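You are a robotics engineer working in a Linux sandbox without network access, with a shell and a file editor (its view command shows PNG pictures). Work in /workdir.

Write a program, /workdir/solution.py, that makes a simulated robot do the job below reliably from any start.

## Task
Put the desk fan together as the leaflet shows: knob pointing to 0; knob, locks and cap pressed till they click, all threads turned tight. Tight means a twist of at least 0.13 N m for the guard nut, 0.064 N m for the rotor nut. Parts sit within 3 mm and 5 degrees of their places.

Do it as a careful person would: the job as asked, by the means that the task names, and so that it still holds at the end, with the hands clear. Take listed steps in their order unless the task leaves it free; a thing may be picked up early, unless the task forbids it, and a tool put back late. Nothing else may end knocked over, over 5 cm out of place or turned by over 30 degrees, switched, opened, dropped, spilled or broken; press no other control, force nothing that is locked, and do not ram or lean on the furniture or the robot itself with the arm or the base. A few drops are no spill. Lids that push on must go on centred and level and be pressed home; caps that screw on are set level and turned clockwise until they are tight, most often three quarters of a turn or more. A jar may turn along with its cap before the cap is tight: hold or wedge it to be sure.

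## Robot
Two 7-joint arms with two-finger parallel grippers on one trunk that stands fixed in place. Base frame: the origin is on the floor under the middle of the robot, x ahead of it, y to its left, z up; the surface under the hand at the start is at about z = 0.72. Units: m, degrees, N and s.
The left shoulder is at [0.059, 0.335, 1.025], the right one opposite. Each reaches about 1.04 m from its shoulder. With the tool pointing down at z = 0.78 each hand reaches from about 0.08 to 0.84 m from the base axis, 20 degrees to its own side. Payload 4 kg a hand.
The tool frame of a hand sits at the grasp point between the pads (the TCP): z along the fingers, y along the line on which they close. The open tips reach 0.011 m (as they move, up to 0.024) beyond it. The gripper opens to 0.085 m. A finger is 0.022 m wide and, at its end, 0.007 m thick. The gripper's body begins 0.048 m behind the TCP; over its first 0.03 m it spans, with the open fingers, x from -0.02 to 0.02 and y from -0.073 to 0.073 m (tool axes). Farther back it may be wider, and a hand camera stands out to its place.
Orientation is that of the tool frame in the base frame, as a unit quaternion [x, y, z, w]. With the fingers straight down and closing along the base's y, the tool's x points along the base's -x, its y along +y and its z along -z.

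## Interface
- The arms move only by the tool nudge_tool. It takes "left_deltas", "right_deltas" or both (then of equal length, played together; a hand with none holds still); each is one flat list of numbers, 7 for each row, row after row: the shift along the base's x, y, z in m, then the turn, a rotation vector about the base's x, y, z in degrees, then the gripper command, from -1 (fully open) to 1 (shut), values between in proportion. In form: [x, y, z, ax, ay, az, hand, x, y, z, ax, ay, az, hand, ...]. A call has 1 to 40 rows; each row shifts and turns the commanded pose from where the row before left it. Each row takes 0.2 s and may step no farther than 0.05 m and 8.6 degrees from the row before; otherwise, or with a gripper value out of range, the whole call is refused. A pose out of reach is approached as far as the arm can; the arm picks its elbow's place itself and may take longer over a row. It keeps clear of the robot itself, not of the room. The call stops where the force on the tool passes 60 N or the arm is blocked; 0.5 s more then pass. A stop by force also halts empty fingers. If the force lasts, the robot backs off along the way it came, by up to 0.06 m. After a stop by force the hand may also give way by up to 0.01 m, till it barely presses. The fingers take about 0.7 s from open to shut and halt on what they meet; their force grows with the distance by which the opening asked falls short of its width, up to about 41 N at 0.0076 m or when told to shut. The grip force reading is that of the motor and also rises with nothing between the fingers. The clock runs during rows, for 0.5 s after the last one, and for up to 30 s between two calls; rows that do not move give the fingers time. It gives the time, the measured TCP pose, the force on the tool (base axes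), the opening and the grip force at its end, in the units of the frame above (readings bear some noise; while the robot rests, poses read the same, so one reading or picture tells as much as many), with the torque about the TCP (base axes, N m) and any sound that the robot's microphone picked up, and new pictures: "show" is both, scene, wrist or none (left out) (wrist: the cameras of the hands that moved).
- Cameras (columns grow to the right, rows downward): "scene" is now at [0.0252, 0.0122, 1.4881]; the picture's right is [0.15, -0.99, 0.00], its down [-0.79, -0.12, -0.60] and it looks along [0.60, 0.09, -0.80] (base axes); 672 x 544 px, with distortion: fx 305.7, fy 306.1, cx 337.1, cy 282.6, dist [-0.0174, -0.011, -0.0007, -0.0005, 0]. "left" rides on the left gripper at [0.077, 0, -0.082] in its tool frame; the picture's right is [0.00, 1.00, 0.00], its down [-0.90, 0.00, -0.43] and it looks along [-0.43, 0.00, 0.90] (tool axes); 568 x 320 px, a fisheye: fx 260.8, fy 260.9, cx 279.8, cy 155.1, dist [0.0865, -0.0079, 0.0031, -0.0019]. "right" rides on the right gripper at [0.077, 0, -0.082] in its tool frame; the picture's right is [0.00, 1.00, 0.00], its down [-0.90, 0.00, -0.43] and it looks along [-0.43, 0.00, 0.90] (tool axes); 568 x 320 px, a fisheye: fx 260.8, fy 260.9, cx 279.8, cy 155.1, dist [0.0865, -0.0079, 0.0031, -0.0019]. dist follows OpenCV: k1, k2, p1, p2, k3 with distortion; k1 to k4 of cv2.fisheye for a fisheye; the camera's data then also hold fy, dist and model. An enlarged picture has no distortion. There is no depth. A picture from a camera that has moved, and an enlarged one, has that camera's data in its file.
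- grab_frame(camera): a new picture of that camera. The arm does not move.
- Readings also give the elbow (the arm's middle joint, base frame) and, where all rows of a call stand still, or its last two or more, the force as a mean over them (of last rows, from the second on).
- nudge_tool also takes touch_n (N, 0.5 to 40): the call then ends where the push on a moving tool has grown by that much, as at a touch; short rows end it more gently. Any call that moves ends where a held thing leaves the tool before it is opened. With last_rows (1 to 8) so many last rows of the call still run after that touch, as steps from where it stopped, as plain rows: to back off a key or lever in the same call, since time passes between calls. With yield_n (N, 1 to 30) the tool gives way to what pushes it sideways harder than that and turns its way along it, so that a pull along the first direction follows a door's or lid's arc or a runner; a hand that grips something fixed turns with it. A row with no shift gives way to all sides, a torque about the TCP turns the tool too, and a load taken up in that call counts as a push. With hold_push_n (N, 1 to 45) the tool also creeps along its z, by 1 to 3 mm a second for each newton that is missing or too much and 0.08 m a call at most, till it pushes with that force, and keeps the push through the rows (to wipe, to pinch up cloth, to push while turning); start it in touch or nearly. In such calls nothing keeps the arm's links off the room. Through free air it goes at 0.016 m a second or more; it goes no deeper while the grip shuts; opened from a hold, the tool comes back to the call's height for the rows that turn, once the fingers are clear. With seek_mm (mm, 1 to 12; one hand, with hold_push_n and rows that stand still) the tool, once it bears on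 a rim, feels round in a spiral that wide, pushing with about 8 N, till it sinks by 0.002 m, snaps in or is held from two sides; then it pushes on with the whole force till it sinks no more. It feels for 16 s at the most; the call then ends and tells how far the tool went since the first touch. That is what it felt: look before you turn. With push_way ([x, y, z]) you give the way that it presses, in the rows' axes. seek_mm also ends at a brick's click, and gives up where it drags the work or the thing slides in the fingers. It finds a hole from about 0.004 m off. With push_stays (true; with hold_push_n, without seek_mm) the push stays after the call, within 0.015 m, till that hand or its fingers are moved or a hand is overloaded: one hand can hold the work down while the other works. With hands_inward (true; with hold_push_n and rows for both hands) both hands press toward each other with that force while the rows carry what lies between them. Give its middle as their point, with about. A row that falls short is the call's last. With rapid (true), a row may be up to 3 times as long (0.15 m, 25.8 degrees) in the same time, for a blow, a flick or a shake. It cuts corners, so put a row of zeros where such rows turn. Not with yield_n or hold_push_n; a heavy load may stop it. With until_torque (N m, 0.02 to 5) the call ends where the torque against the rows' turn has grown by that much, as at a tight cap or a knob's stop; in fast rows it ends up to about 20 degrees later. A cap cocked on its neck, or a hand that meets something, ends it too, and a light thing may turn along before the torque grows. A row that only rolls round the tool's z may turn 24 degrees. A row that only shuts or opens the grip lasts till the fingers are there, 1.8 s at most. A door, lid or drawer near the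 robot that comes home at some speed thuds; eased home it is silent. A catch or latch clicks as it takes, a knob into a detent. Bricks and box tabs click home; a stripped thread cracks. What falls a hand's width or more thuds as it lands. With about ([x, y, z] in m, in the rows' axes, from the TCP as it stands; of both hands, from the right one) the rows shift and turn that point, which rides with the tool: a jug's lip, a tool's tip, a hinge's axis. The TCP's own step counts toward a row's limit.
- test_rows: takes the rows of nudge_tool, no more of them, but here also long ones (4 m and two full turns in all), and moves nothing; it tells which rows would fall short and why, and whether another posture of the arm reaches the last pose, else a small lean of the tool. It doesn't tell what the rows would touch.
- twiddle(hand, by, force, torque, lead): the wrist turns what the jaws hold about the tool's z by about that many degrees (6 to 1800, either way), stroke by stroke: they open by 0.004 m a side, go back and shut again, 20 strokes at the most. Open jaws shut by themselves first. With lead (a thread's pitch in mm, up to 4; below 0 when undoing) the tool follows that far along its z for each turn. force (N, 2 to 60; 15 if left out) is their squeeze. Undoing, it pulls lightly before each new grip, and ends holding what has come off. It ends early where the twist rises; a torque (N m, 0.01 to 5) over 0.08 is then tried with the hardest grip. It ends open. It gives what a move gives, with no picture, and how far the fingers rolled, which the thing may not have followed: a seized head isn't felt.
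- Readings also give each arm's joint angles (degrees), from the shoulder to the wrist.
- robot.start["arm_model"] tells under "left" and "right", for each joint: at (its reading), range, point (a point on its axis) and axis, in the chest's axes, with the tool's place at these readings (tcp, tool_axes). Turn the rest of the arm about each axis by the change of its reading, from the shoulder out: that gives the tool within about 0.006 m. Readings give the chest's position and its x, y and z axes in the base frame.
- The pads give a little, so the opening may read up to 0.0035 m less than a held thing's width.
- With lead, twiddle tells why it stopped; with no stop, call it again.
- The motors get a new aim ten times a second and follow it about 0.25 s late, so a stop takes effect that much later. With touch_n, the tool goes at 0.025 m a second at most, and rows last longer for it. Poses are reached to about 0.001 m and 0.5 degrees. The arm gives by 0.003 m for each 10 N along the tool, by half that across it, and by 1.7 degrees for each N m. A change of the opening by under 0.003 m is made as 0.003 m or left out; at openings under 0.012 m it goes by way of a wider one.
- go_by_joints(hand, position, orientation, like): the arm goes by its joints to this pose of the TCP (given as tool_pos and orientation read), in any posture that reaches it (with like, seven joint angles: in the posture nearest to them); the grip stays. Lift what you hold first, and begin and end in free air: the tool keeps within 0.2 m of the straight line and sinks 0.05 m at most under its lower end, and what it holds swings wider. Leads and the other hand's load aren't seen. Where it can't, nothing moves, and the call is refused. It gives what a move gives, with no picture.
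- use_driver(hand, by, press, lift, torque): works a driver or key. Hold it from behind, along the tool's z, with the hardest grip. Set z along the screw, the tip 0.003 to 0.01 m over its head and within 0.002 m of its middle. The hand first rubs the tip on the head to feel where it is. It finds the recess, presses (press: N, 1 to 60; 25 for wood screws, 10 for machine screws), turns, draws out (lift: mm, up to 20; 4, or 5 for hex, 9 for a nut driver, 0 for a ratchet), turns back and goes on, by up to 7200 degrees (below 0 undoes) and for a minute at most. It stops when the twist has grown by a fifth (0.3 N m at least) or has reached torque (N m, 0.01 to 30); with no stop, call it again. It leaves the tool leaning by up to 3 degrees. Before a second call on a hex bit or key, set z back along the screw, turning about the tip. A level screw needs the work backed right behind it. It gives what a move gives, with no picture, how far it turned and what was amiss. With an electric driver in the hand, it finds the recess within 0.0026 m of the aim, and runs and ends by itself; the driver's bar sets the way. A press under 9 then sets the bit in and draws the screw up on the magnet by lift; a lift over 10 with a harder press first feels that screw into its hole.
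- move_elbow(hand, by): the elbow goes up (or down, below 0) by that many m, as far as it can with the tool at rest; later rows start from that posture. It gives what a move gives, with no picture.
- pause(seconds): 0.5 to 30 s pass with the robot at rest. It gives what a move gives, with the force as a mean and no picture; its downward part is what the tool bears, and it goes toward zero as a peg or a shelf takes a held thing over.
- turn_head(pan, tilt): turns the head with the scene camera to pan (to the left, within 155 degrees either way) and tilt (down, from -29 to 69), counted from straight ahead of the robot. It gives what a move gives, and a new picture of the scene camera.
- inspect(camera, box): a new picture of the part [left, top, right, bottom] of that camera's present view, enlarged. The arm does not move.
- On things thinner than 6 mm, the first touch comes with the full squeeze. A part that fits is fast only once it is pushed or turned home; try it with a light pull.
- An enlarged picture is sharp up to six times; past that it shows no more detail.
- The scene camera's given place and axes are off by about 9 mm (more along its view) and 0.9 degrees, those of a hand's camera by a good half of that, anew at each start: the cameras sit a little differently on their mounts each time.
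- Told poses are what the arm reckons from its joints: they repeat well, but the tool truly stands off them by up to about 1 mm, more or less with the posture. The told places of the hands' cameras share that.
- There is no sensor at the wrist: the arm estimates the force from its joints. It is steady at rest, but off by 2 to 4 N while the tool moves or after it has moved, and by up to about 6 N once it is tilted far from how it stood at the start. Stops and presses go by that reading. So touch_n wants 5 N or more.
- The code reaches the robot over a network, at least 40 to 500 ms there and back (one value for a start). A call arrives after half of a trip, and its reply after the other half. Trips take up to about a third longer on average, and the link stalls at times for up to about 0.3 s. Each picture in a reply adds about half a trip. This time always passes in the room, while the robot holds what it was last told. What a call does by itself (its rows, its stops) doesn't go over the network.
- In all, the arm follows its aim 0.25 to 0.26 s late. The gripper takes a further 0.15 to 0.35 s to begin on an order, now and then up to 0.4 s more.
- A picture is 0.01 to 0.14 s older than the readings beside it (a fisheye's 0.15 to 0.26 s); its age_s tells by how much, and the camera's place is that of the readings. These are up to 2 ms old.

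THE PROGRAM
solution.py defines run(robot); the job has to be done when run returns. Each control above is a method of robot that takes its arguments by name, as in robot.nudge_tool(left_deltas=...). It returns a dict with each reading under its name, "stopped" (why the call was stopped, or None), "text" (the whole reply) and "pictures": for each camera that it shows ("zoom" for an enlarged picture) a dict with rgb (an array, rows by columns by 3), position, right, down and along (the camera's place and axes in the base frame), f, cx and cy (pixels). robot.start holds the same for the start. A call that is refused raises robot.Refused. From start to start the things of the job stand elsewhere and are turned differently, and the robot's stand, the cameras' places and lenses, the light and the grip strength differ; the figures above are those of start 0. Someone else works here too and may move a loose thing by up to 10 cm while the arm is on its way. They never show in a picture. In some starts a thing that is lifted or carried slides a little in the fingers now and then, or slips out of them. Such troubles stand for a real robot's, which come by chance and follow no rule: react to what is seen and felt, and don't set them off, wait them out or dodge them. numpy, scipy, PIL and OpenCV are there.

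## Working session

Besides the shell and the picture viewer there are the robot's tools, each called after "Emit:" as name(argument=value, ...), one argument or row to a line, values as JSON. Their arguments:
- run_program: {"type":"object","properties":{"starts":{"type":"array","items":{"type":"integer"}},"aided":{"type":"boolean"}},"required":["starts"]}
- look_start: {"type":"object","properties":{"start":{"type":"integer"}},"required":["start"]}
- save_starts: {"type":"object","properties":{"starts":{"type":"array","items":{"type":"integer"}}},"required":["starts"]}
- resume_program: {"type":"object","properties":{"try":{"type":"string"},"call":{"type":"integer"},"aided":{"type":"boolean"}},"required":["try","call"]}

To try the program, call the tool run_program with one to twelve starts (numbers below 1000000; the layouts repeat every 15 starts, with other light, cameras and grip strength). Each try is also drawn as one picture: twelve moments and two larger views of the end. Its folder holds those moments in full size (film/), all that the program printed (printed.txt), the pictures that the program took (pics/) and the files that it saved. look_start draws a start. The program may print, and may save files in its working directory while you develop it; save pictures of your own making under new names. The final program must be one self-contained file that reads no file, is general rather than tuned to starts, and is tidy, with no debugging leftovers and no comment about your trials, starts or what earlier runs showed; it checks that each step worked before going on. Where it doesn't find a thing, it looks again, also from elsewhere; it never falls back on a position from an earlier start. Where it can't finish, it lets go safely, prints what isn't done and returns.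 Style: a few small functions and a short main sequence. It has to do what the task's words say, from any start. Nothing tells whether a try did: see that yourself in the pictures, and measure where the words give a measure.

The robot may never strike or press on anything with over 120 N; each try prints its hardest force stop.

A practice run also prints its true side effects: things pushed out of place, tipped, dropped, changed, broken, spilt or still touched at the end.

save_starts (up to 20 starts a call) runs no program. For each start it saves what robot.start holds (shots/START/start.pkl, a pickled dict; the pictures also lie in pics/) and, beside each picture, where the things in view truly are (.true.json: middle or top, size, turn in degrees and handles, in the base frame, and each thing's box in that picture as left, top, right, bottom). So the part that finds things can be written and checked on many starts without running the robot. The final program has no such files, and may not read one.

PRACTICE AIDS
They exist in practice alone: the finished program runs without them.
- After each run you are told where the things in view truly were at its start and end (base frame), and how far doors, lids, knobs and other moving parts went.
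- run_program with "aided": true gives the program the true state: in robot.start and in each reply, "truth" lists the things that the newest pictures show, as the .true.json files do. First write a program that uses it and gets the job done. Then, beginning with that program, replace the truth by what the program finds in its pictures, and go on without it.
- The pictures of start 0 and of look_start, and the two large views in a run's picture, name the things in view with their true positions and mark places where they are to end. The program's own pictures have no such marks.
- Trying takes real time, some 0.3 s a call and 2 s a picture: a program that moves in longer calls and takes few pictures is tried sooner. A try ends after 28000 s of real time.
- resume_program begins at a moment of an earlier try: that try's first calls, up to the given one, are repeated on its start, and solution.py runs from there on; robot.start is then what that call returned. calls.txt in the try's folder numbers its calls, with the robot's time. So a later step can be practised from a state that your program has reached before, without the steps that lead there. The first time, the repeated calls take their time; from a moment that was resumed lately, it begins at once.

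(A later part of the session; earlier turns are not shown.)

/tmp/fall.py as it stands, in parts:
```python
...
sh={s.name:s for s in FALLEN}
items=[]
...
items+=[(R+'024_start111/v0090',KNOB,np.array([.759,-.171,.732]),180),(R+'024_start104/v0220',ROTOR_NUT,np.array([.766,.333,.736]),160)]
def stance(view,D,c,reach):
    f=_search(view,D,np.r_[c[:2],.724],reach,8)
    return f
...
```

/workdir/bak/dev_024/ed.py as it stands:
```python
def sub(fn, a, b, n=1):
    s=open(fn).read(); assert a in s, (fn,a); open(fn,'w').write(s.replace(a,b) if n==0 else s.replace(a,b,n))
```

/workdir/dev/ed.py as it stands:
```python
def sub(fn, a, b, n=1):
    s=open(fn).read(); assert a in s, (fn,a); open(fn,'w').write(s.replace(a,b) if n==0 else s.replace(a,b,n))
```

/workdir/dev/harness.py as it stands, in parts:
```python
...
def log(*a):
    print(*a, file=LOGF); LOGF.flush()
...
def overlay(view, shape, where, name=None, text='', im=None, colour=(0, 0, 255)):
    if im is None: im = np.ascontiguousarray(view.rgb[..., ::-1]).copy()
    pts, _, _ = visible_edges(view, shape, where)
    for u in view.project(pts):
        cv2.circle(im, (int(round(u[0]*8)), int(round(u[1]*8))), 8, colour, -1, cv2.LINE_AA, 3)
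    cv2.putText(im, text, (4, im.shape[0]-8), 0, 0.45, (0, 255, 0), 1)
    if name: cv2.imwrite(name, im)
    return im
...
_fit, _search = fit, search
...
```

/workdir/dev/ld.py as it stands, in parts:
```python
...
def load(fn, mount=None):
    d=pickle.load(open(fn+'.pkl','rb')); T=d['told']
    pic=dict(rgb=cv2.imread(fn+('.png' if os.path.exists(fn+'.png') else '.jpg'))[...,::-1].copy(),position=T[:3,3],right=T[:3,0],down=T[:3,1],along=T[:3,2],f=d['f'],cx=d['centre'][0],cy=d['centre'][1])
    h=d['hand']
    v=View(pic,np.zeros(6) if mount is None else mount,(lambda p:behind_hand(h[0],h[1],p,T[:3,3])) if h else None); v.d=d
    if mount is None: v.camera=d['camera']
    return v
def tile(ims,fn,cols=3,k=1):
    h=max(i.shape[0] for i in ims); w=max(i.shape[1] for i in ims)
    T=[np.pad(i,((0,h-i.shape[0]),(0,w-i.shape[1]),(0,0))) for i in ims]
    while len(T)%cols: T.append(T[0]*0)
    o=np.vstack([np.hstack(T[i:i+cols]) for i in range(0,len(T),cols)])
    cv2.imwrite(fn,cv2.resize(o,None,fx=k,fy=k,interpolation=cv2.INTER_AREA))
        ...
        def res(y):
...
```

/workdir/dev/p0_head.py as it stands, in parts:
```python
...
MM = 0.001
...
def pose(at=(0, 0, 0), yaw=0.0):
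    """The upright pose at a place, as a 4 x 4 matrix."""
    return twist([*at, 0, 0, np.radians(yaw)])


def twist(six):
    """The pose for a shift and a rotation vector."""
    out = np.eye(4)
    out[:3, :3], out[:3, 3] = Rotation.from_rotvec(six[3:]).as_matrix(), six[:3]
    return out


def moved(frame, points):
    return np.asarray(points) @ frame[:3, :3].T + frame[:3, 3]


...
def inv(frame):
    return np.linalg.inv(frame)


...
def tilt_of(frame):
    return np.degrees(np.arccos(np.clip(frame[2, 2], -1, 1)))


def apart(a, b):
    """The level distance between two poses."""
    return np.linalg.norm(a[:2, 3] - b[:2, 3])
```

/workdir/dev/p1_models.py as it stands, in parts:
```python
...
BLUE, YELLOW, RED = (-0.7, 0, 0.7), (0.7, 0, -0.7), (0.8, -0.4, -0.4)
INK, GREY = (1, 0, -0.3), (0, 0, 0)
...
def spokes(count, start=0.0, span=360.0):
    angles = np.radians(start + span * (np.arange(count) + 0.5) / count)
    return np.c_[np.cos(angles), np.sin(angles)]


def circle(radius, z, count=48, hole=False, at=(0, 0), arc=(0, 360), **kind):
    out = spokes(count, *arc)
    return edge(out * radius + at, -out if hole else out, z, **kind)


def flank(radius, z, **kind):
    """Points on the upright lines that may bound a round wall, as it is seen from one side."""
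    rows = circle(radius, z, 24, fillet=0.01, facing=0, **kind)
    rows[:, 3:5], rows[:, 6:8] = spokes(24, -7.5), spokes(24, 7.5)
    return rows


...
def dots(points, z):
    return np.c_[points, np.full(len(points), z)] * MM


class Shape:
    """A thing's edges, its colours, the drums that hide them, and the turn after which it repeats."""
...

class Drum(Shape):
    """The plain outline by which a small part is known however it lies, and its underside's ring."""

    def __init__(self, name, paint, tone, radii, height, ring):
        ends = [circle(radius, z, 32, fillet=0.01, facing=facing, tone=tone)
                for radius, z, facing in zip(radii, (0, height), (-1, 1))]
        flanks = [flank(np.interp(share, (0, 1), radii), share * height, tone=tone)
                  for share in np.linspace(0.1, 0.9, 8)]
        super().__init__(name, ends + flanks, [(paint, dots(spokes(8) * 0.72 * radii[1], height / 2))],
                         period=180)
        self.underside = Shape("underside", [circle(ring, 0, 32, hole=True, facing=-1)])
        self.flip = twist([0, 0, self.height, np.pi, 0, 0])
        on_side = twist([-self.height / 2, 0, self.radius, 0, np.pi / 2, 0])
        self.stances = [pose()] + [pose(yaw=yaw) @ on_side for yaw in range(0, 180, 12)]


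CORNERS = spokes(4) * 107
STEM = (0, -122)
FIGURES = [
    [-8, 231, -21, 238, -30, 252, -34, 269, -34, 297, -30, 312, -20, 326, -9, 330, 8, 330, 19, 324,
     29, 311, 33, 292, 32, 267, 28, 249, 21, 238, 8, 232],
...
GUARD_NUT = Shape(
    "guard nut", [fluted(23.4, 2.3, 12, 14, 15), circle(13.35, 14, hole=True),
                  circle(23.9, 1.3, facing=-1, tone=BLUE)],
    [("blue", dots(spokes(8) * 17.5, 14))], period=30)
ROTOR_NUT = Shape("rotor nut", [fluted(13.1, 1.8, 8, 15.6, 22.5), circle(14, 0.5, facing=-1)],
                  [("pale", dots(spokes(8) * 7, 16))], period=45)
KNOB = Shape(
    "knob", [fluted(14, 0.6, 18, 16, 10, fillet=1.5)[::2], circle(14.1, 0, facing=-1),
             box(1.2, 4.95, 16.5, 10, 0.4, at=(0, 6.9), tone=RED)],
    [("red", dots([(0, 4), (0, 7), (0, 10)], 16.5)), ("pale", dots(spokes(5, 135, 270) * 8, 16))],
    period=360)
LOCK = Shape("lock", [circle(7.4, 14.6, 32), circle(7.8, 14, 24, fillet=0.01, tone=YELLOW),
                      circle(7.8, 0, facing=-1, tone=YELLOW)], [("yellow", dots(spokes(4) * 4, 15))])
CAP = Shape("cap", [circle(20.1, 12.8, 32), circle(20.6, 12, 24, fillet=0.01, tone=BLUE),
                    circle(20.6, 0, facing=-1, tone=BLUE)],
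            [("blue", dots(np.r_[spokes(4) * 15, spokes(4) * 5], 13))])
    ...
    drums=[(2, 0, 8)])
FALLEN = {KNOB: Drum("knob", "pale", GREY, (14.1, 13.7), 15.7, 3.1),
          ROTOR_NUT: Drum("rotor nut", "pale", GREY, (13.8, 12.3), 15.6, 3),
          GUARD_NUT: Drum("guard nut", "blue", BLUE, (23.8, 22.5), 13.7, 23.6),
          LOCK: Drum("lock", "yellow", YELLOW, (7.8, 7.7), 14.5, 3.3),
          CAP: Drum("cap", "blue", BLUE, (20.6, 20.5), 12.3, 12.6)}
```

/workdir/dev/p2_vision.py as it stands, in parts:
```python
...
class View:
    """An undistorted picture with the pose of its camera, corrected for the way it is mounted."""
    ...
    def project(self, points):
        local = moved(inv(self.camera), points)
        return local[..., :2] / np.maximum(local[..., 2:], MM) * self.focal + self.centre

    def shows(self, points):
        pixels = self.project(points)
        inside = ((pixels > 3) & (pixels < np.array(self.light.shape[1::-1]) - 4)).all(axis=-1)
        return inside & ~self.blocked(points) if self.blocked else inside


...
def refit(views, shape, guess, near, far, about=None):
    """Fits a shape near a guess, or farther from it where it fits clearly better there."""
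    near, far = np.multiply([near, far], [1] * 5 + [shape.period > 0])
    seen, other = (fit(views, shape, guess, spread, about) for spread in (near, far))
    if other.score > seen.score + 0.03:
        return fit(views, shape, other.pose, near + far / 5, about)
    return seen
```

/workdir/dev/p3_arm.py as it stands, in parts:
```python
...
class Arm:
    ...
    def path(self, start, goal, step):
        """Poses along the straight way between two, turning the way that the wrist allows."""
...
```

View /tmp/m.png

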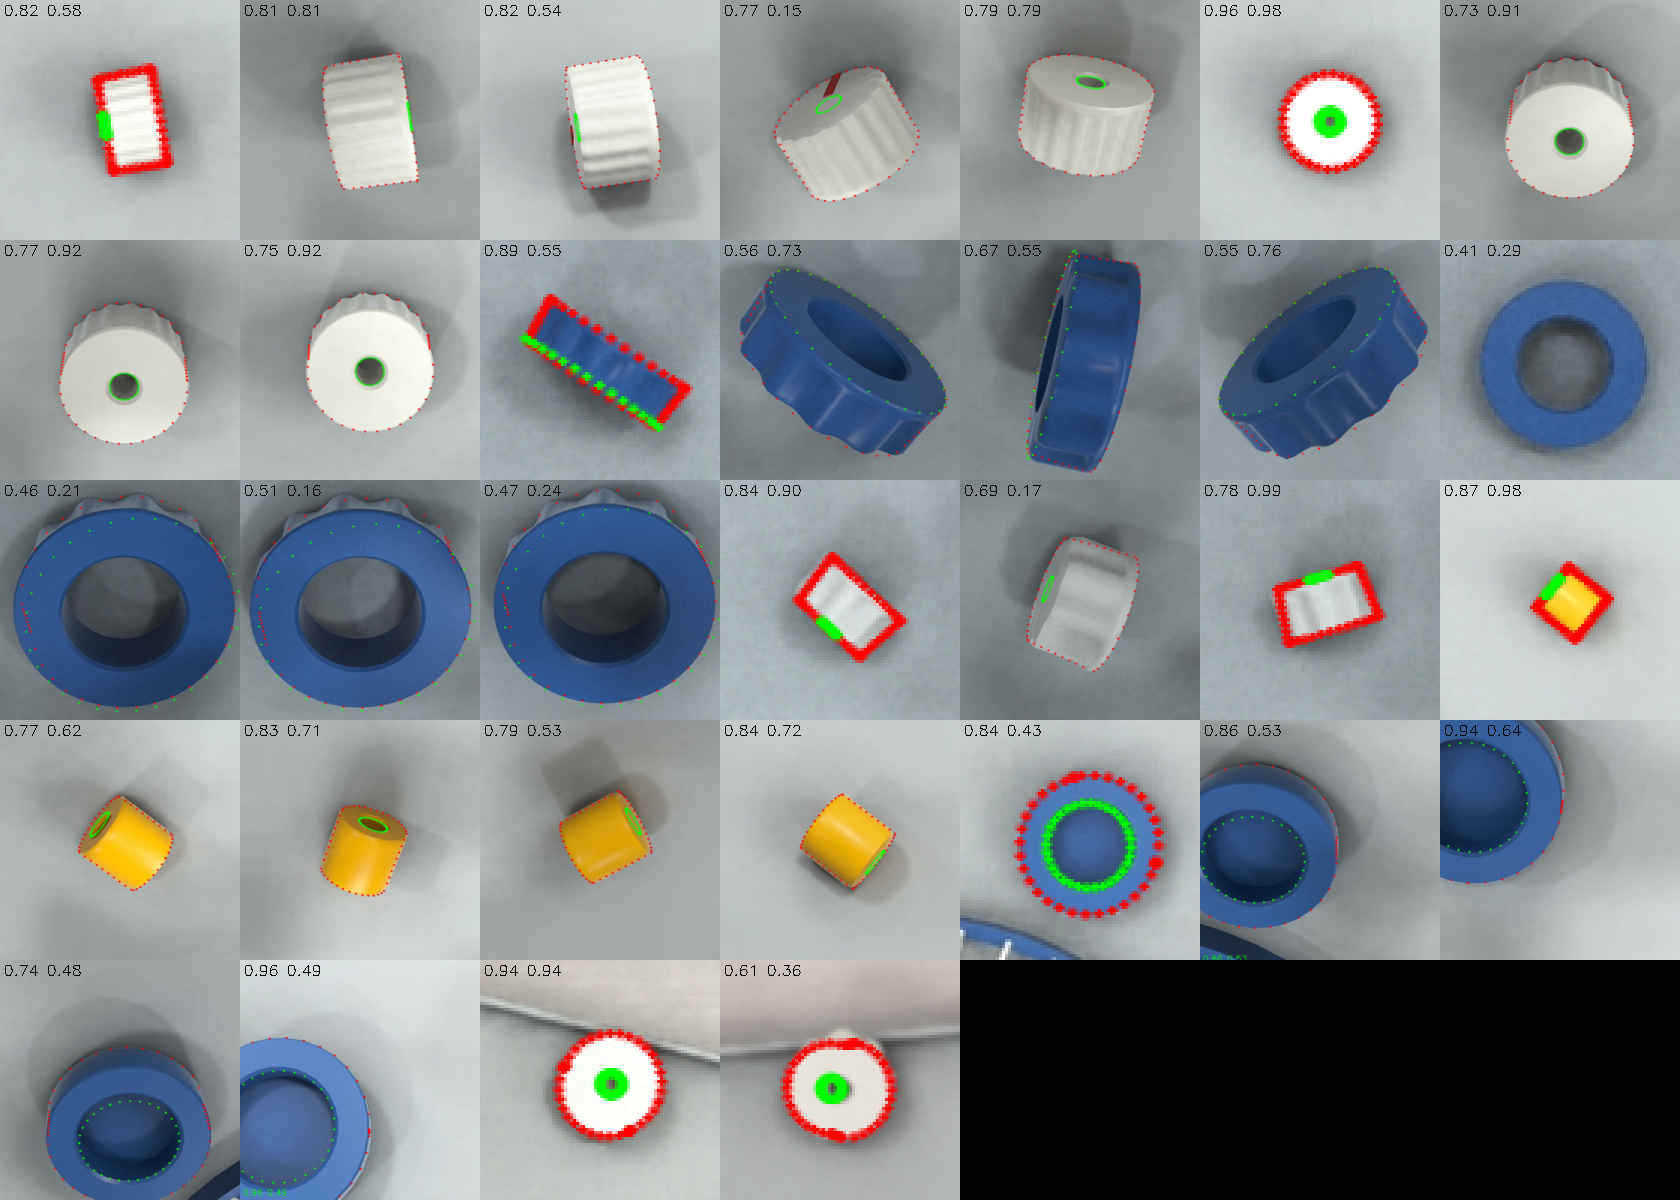

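```bash
cd /workdir/dev; python3 - <<'E'
from ed import sub
s=open('p1_models.py').read()
i=s.index('class Drum'); j=s.index('CORNERS = spokes')
s=s[:i]+'''class Drum(Shape):
    """The plain outline by which a small part is known however it lies.

    A ring on its underside tells the two ends apart.
    """

    def __init__(self, name, paint, tone, radii, height, ring, *more):
        self.underside = Shape("underside", [circle(ring, 0, 24, hole=True, facing=-1)])
        ends = [circle(radius, z, 32, fillet=0.01, facing=facing, tone=tone)
                for radius, z, facing in zip(radii, (0, height), (-1, 1))]
        flanks = [flank(np.interp(share, (0, 1), radii), share * height, tone=tone)
                  for share in np.linspace(0.1, 0.9, 6)]
        super().__init__(name, [*ends, *flanks, self.underside.edges, *more],
                         [(paint, dots(spokes(8) * 0.75 * radii[1], height / 2))], period=360)
        self.flip = twist([0, 0, self.height, np.pi, 0, 0])
        on_side = twist([-self.height / 2, 0, self.radius, 0, np.pi / 2, 0])
        self.stances = [pose(), self.flip, *[pose(yaw=yaw) @ on_side for yaw in range(0, 360, 12)]]


'''+s[j:]
i=s.index('FALLEN = ')
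s=s[:i]+'''FALLEN = {KNOB: Drum("knob", "pale", GREY, (14.1, 13.7), 15.7, 3.1),
          ROTOR_NUT: Drum("rotor nut", "pale", GREY, (13.8, 12.3), 15.6, 3),
          GUARD_NUT: Drum("guard nut", "blue", GREY, (23.8, 22.5), 14, 23.8,
                          circle(13.35, 14, 24, hole=True), circle(13.35, 0, 24, hole=True, facing=-1)),
          LOCK: Drum("lock", "yellow", YELLOW, (7.8, 7.7), 14.5, 3.2),
          CAP: Drum("cap", "blue", BLUE, (20.6, 20.5), 12.3, 12.6)}
'''
open('p1_models.py','w').write(s)
s=open('/tmp/fall.py').read()
i=s.index('def stance')
s=s[:i]+'''
ups=[]
for lg in sorted(glob.glob(R+'024_start*/log.txt')):
    L=open(lg).read().split('\\n')
    for k,l in enumerate(L):
        if l.startswith('plan'):
            m=re.match(r'fit f(\\d+)_\\d+_(\\w+) (\\S+) \\(([^)]*)\\)',L[k+1+[x.startswith('fit') for x in L[k+1:k+8]].index(True)]) if any(x.startswith('fit') for x in L[k+1:k+8]) else None
            nm={a.replace(' ',''):b for a,b in sh.items()}
            if m and m[2] in nm and float(m[3])>0.6: ups.append((os.path.dirname(lg)+'/v'+m[1],nm[m[2]],np.array(eval(m[4]))*MM+[0,0,.007],0))
items+=ups
ims=[]; res={}
for fn,s,c,tilt in items:
    v=load(fn); D=FALLEN[s]; far=np.linalg.norm(v.camera[:3,3]-c)>0.3
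    if not v.shows(c): continue
    fs=_search(v,D,np.r_[c[:2]+[.004,-.003],.724],0.13 if far else 0.02,8)
    f=fs[0]; g=refit([v],D,f.pose,(1,1,1,0,0,3),(2,2,4,15,15,8))
    T=g.pose; eye=moved(inv(T),v.camera[:3,3]); B=T if eye[2]<0 else T@D.flip
    B=refit([v],D,B,(1,1,1,0,0,3),(2,2,4,15,15,8)).pose
    u=_fit([v],D.underside,B,(.7,.7,.7,0,0,0)); ang=np.degrees(np.arcsin(abs(eye[2])/np.linalg.norm(eye)))
    if tilt:
      if far or ang>15: print(fn[-18:],s.name,tilt,'far' if far else '',[round(float(x.score),2) for x in fs[:3]],'%.2f tilt %.0f err %s ang %.0f under %.2f'%(g.score,tilt_of(T),((moved(T,D.middle)-c)*1000).round(0),ang,u.score))
    else: res.setdefault(s.name,[]).append('%.2f/%.0f/%.2f'%(g.score,tilt_of(T),u.score))
    if tilt and not far and ang>15 or not tilt and (u.score>0.4 or 10<tilt_of(T)<170 or g.score<0.5):
      im=overlay(v,D,T); im=overlay(v,D.underside,u.pose,im=im,colour=(0,255,0))
      p=v.project(c).astype(int).clip(190,568-190); h=190
      im=cv2.resize(im[p[1]-h:p[1]+h,p[0]-h:p[0]+h],(240,240),interpolation=cv2.INTER_AREA); cv2.putText(im,f'{g.score:.2f} {u.score:.2f} {tilt_of(T):.0f}',(3,15),0,.5,(0,0,0),1); ims.append(im)
for k,x in res.items(): print(k,*x)
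tile(ims,'/tmp/m.png',7)
'''
open('/tmp/fall.py','w').write(s)
E
python3 /tmp/fall.py
```

```text
026_start110/v0079 knob 90 far [0.74, 0.73, 0.7] 0.77 tilt 90 err [-78.  40.   0.] ang 1 under 0.98
026_start110/v0090 knob 90  [0.54, 0.23, 0.19] 0.62 tilt 89 err [ 1. -3.  0.] ang 27 under 0.13
026_start110/v0094 knob 90  [0.67, 0.29, 0.24] 0.74 tilt 92 err [-0. -2. -1.] ang 24 under 0.77
026_start110/v0109 knob 180 far [0.95, 0.74, 0.72] 0.97 tilt 180 err [ 1. -2. -0.] ang 89 under 0.99
026_start110/v0112 knob 180  [0.76, 0.26, 0.24] 0.82 tilt 178 err [-1. -2.  1.] ang 64 under 0.86
026_start110/v0116 knob 180  [0.76, 0.24, 0.21] 0.82 tilt 178 err [ 0. -3.  1.] ang 65 under 0.85
026_start110/v0120 knob 180  [0.82, 0.31, 0.26] 0.82 tilt 180 err [-1. -2. -0.] ang 72 under 0.80
027_start110/v0155 guard nut 90 far [0.79, 0.37, 0.3] 0.84 tilt 90 err [-1. -1. -0.] ang 1 under 0.73
027_start110/v0158 guard nut 90  [0.52, 0.18] 0.52 tilt 90 err [-0. -0. -0.] ang 19 under 0.86
027_start110/v0166 guard nut 90  [0.51] 0.51 tilt 90 err [-0. -0. -0.] ang 20 under 0.81
027_start110/v0187 guard nut 180 far [0.49, 0.36, 0.36] 0.58 tilt 2 err [-0. -1.  4.] ang 89 under 0.96
027_start110/v0190 guard nut 180  [0.71, 0.31, 0.27] 0.75 tilt 178 err [ 0. -1.  0.] ang 64 under 0.95
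027_start110/v0194 guard nut 180  [0.75, 0.25] 0.81 tilt 178 err [-0.  0.  0.] ang 64 under 0.94
027_start110/v0198 guard nut 180  [0.76, 0.25] 0.80 tilt 178 err [-0. -2.  0.] ang 65 under 0.96
028_start110/v0159 rotor nut 90 far [0.8, 0.61, 0.57] 0.89 tilt 92 err [-1. -1. -0.] ang 0 under 0.99
028_start110/v0187 rotor nut 90 far [0.73, 0.53, 0.47] 0.87 tilt 92 err [-1. -1. -0.] ang 0 under 0.99
028_start110/v0211 lock 90 far [0.86, 0.65, 0.56] 0.86 tilt 90 err [ 1. -2.  1.] ang 2 under 0.98
028_start110/v0218 lock 90  [0.55] 0.68 tilt 92 err [-0. -3. -2.] ang 25 under 0.61
028_start110/v0277 cap 180 far [0.68, 0.49, 0.37] 0.75 tilt 179 err [ 1. -3.  2.] ang 85 under 0.47
028_start110/v0280 cap 180  [0.64, 0.22] 0.73 tilt 176 err [-1. -3.  1.] ang 56 under 0.56
028_start110/v0284 cap 180  [0.7, 0.24, 0.24] 0.79 tilt 176 err [-0. -3.  0.] ang 66 under 0.74
028_start110/v0288 cap 180  [0.59, 0.23] 0.60 tilt 180 err [-1. -2. -0.] ang 55 under 0.42
028_start110/v0292 cap 180  [0.58, 0.19] 0.71 tilt 177 err [-0. -2.  2.] ang 82 under 0.57
024_start111/v0090 knob 180 far [0.95, 0.54, 0.52] 0.96 tilt 180 err [-1. -2. -0.] ang 84 under 1.00
024_start104/v0220 rotor nut 160 far [0.64, 0.45, 0.4] 0.64 tilt 0 err [-1.  3. -4.] ang 79 under 0.93
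knob 0.60/2/0.09 0.58/4/0.14 0.62/0/0.04 0.96/3/0.09 0.57/89/1.01 0.56/4/0.04 0.49/87/0.87 0.62/3/0.10 0.56/5/0.07 0.63/3/0.04 0.55/4/0.06 0.59/4/0.07
guard nut 0.62/1/0.21 0.65/1/0.30 0.59/1/0.25 0.62/1/0.22 0.60/1/0.25 0.60/1/0.20 0.61/1/0.23 0.62/1/0.23 0.46/180/0.30
rotor nut 0.44/0/0.01 0.50/90/0.82 0.50/90/0.74 0.44/91/0.96 0.44/5/0.02 0.50/1/0.00 0.49/4/0.05 0.49/6/0.02
lock 0.74/1/0.17 0.72/0/0.18 0.72/0/0.17 0.66/0/0.17 1.14/2/0.19 1.15/2/0.15 1.12/0/0.16 1.12/2/0.14 0.71/2/0.08 1.12/2/0.20 1.12/2/0.23 1.12/86/1.40 1.31/90/1.56 1.38/92/1.41 1.40/92/1.31 0.67/0/0.09 0.66/0/0.08 0.71/1/0.03 0.64/0/0.09 0.71/1/0.10 0.68/0/0.04 0.70/1/0.06 0.67/0/0.07 0.73/3/0.35 0.73/2/0.23 0.65/3/0.34 0.59/177/0.20 0.70/1/0.16 0.68/0/0.07 0.68/0/0.06 0.69/0/0.07 0.69/0/0.07 0.69/0/0.07 0.70/0/0.07
cap 0.66/0/0.03 0.65/8/0.06 0.66/5/0.11 0.67/5/0.02
```

View /tmp/m.png

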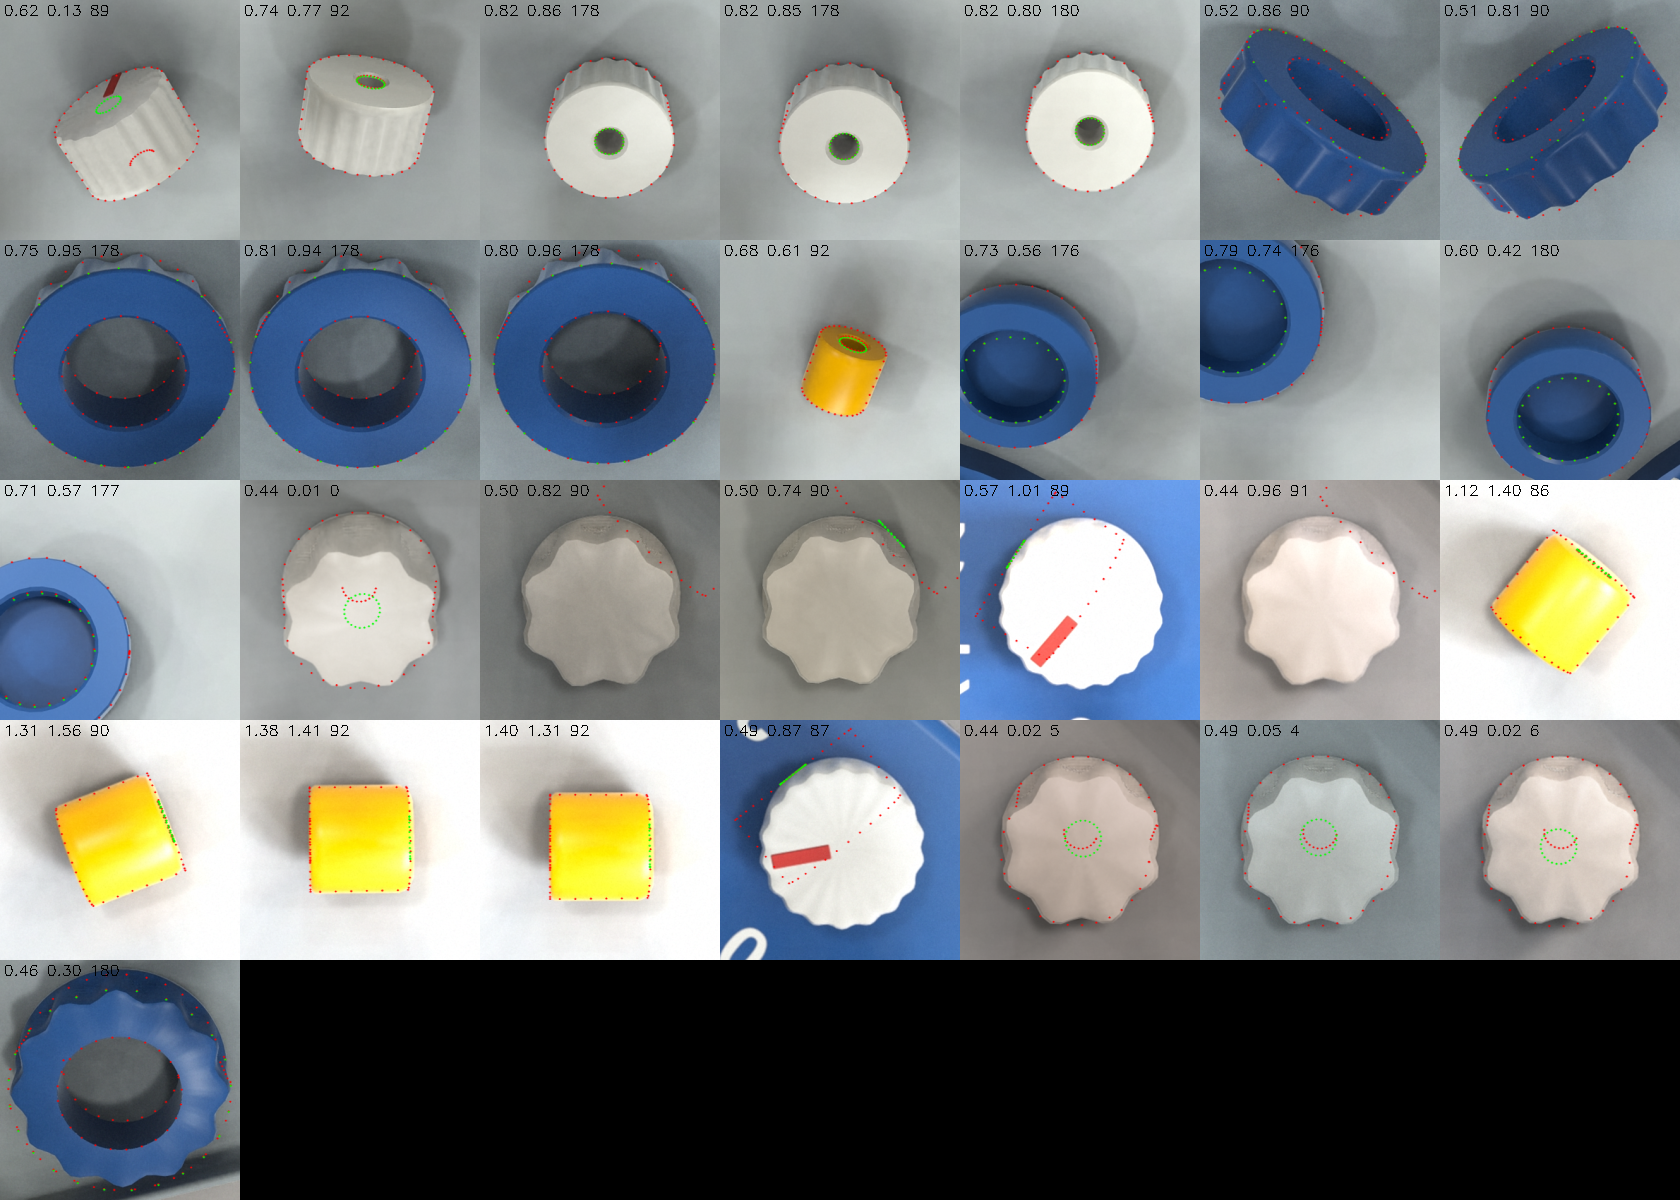

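```bash
cd /workdir/dev; python3 - <<'E'
from ed import sub
sub('p1_models.py','''[(paint, dots(spokes(8) * 0.75 * radii[1], height / 2))], period=360)''','''[(paint, dots(spokes(8) * 0.75 * radii[1], height / 2))],
                         [(0.7 * radii[1], 0, height)], 360)''')
sub('/tmp/fall.py',"""    if not v.shows(c): continue
""","""    if not v.shows(c) or c[2]>0.755: continue
    if not far:
        k=np.linalg.norm(v.camera[:3,3]-c)/v.focal/(RES*MM); im=cv2.resize(v.rgb,None,fx=k,fy=k,interpolation=cv2.INTER_AREA); pad=(568-im.shape[0])//2
        T=v.camera; v=View(dict(rgb=cv2.copyMakeBorder(im,pad,pad,pad,pad,cv2.BORDER_REPLICATE),position=T[:3,3],right=T[:3,0],down=T[:3,1],along=T[:3,2],f=v.focal*k,cx=(v.centre[0]+.5)*k-.5+pad,cy=(v.centre[1]+.5)*k-.5+pad))
""")
sub('/tmp/fall.py',"ims=[]; res={}","ims=[]; res={}; RES=float(sys.argv[1])")
sub('/tmp/fall.py',"clip(190,568-190); h=190","clip(190,568-190); h=70")
sub('/tmp/fall.py',"if far or ang>15: print","if ang>15 and not far: print")
E
python3 /tmp/fall.py 0.45
```

```text
026_start110/v0090 knob 90  [0.75, 0.25, 0.2] 0.75 tilt 90 err [ 1. -3.  0.] ang 25 under 0.21
026_start110/v0094 knob 90  [0.82, 0.28, 0.24] 0.86 tilt 91 err [-0. -2. -1.] ang 24 under 0.88
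026_start110/v0112 knob 180  [0.87] 0.92 tilt 177 err [-1. -2. -0.] ang 65 under 0.99
026_start110/v0116 knob 180  [0.86, 0.25] 0.92 tilt 177 err [ 0. -3. -1.] ang 66 under 0.99
026_start110/v0120 knob 180  [0.89, 0.26, 0.17] 0.95 tilt 178 err [-1. -2. -1.] ang 74 under 0.99
027_start110/v0158 guard nut 90  [0.68, 0.19] 0.71 tilt 90 err [ 0. -0. -0.] ang 19 under 0.81
027_start110/v0166 guard nut 90  [0.45] 0.53 tilt 89 err [-0. -0.  1.] ang 26 under 0.74
027_start110/v0190 guard nut 180  [0.81, 0.25, 0.18] 0.83 tilt 180 err [ 1. -1.  1.] ang 63 under 0.95
027_start110/v0194 guard nut 180  [0.79, 0.2] 0.81 tilt 180 err [-0.  0.  1.] ang 62 under 0.95
027_start110/v0198 guard nut 180  [0.84, 0.17, 0.16] 0.85 tilt 180 err [ 0. -2.  1.] ang 63 under 0.96
028_start110/v0218 lock 90  [0.76] 0.86 tilt 92 err [ 0. -3. -1.] ang 25 under 0.80
028_start110/v0280 cap 180  [0.5, 0.36, 0.28] 0.57 tilt 176 err [-2. -3. -0.] ang 57 under 0.62
028_start110/v0284 cap 180  [0.4, 0.24, 0.22] 0.46 tilt 177 err [-0. -3.  0.] ang 66 under 0.56
028_start110/v0288 cap 180  [0.55, 0.36] 0.65 tilt 176 err [-0. -3.  1.] ang 60 under 0.67
knob 0.90/0/0.13 0.91/2/0.16 0.89/3/0.13 1.27/3/0.17 0.88/4/0.14 0.73/3/0.14 0.89/2/0.13 0.90/2/0.14 0.89/2/0.12 0.65/0/0.12
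guard nut 0.62/0/0.47 0.63/0/0.46 0.62/0/0.40 0.51/173/0.37 0.66/2/0.45 0.62/0/0.43 0.61/0/0.39 0.53/173/0.52 0.66/0/0.46
rotor nut 0.67/0/0.03 0.58/0/0.06 0.72/2/0.01 0.56/0/0.04 0.55/0/0.05 0.68/4/0.00 0.65/0/0.03 0.53/0/0.02
lock 0.83/3/0.06 0.98/2/0.12 0.96/0/0.16 0.90/1/0.13 1.55/6/0.14 1.52/6/0.14 1.51/6/0.13 1.50/6/0.18 0.97/3/0.13 1.54/6/0.33 1.57/5/0.33 1.36/93/1.54 1.38/90/1.47 1.44/89/1.64 1.41/90/1.06 0.91/5/0.06 0.92/5/0.06 0.97/1/0.01 0.95/2/0.08 0.95/4/0.13 0.94/2/0.10 0.96/3/0.13 0.93/3/0.16 0.95/4/0.24 0.98/4/0.17 0.70/3/0.29 0.71/4/0.15 0.90/4/0.24 0.89/4/0.08 0.90/4/0.11 0.90/4/0.06 0.90/3/0.06 0.91/4/0.08 0.92/4/0.07
cap 0.95/2/0.02 0.93/9/0.03 0.94/5/0.07 0.97/5/0.03
```

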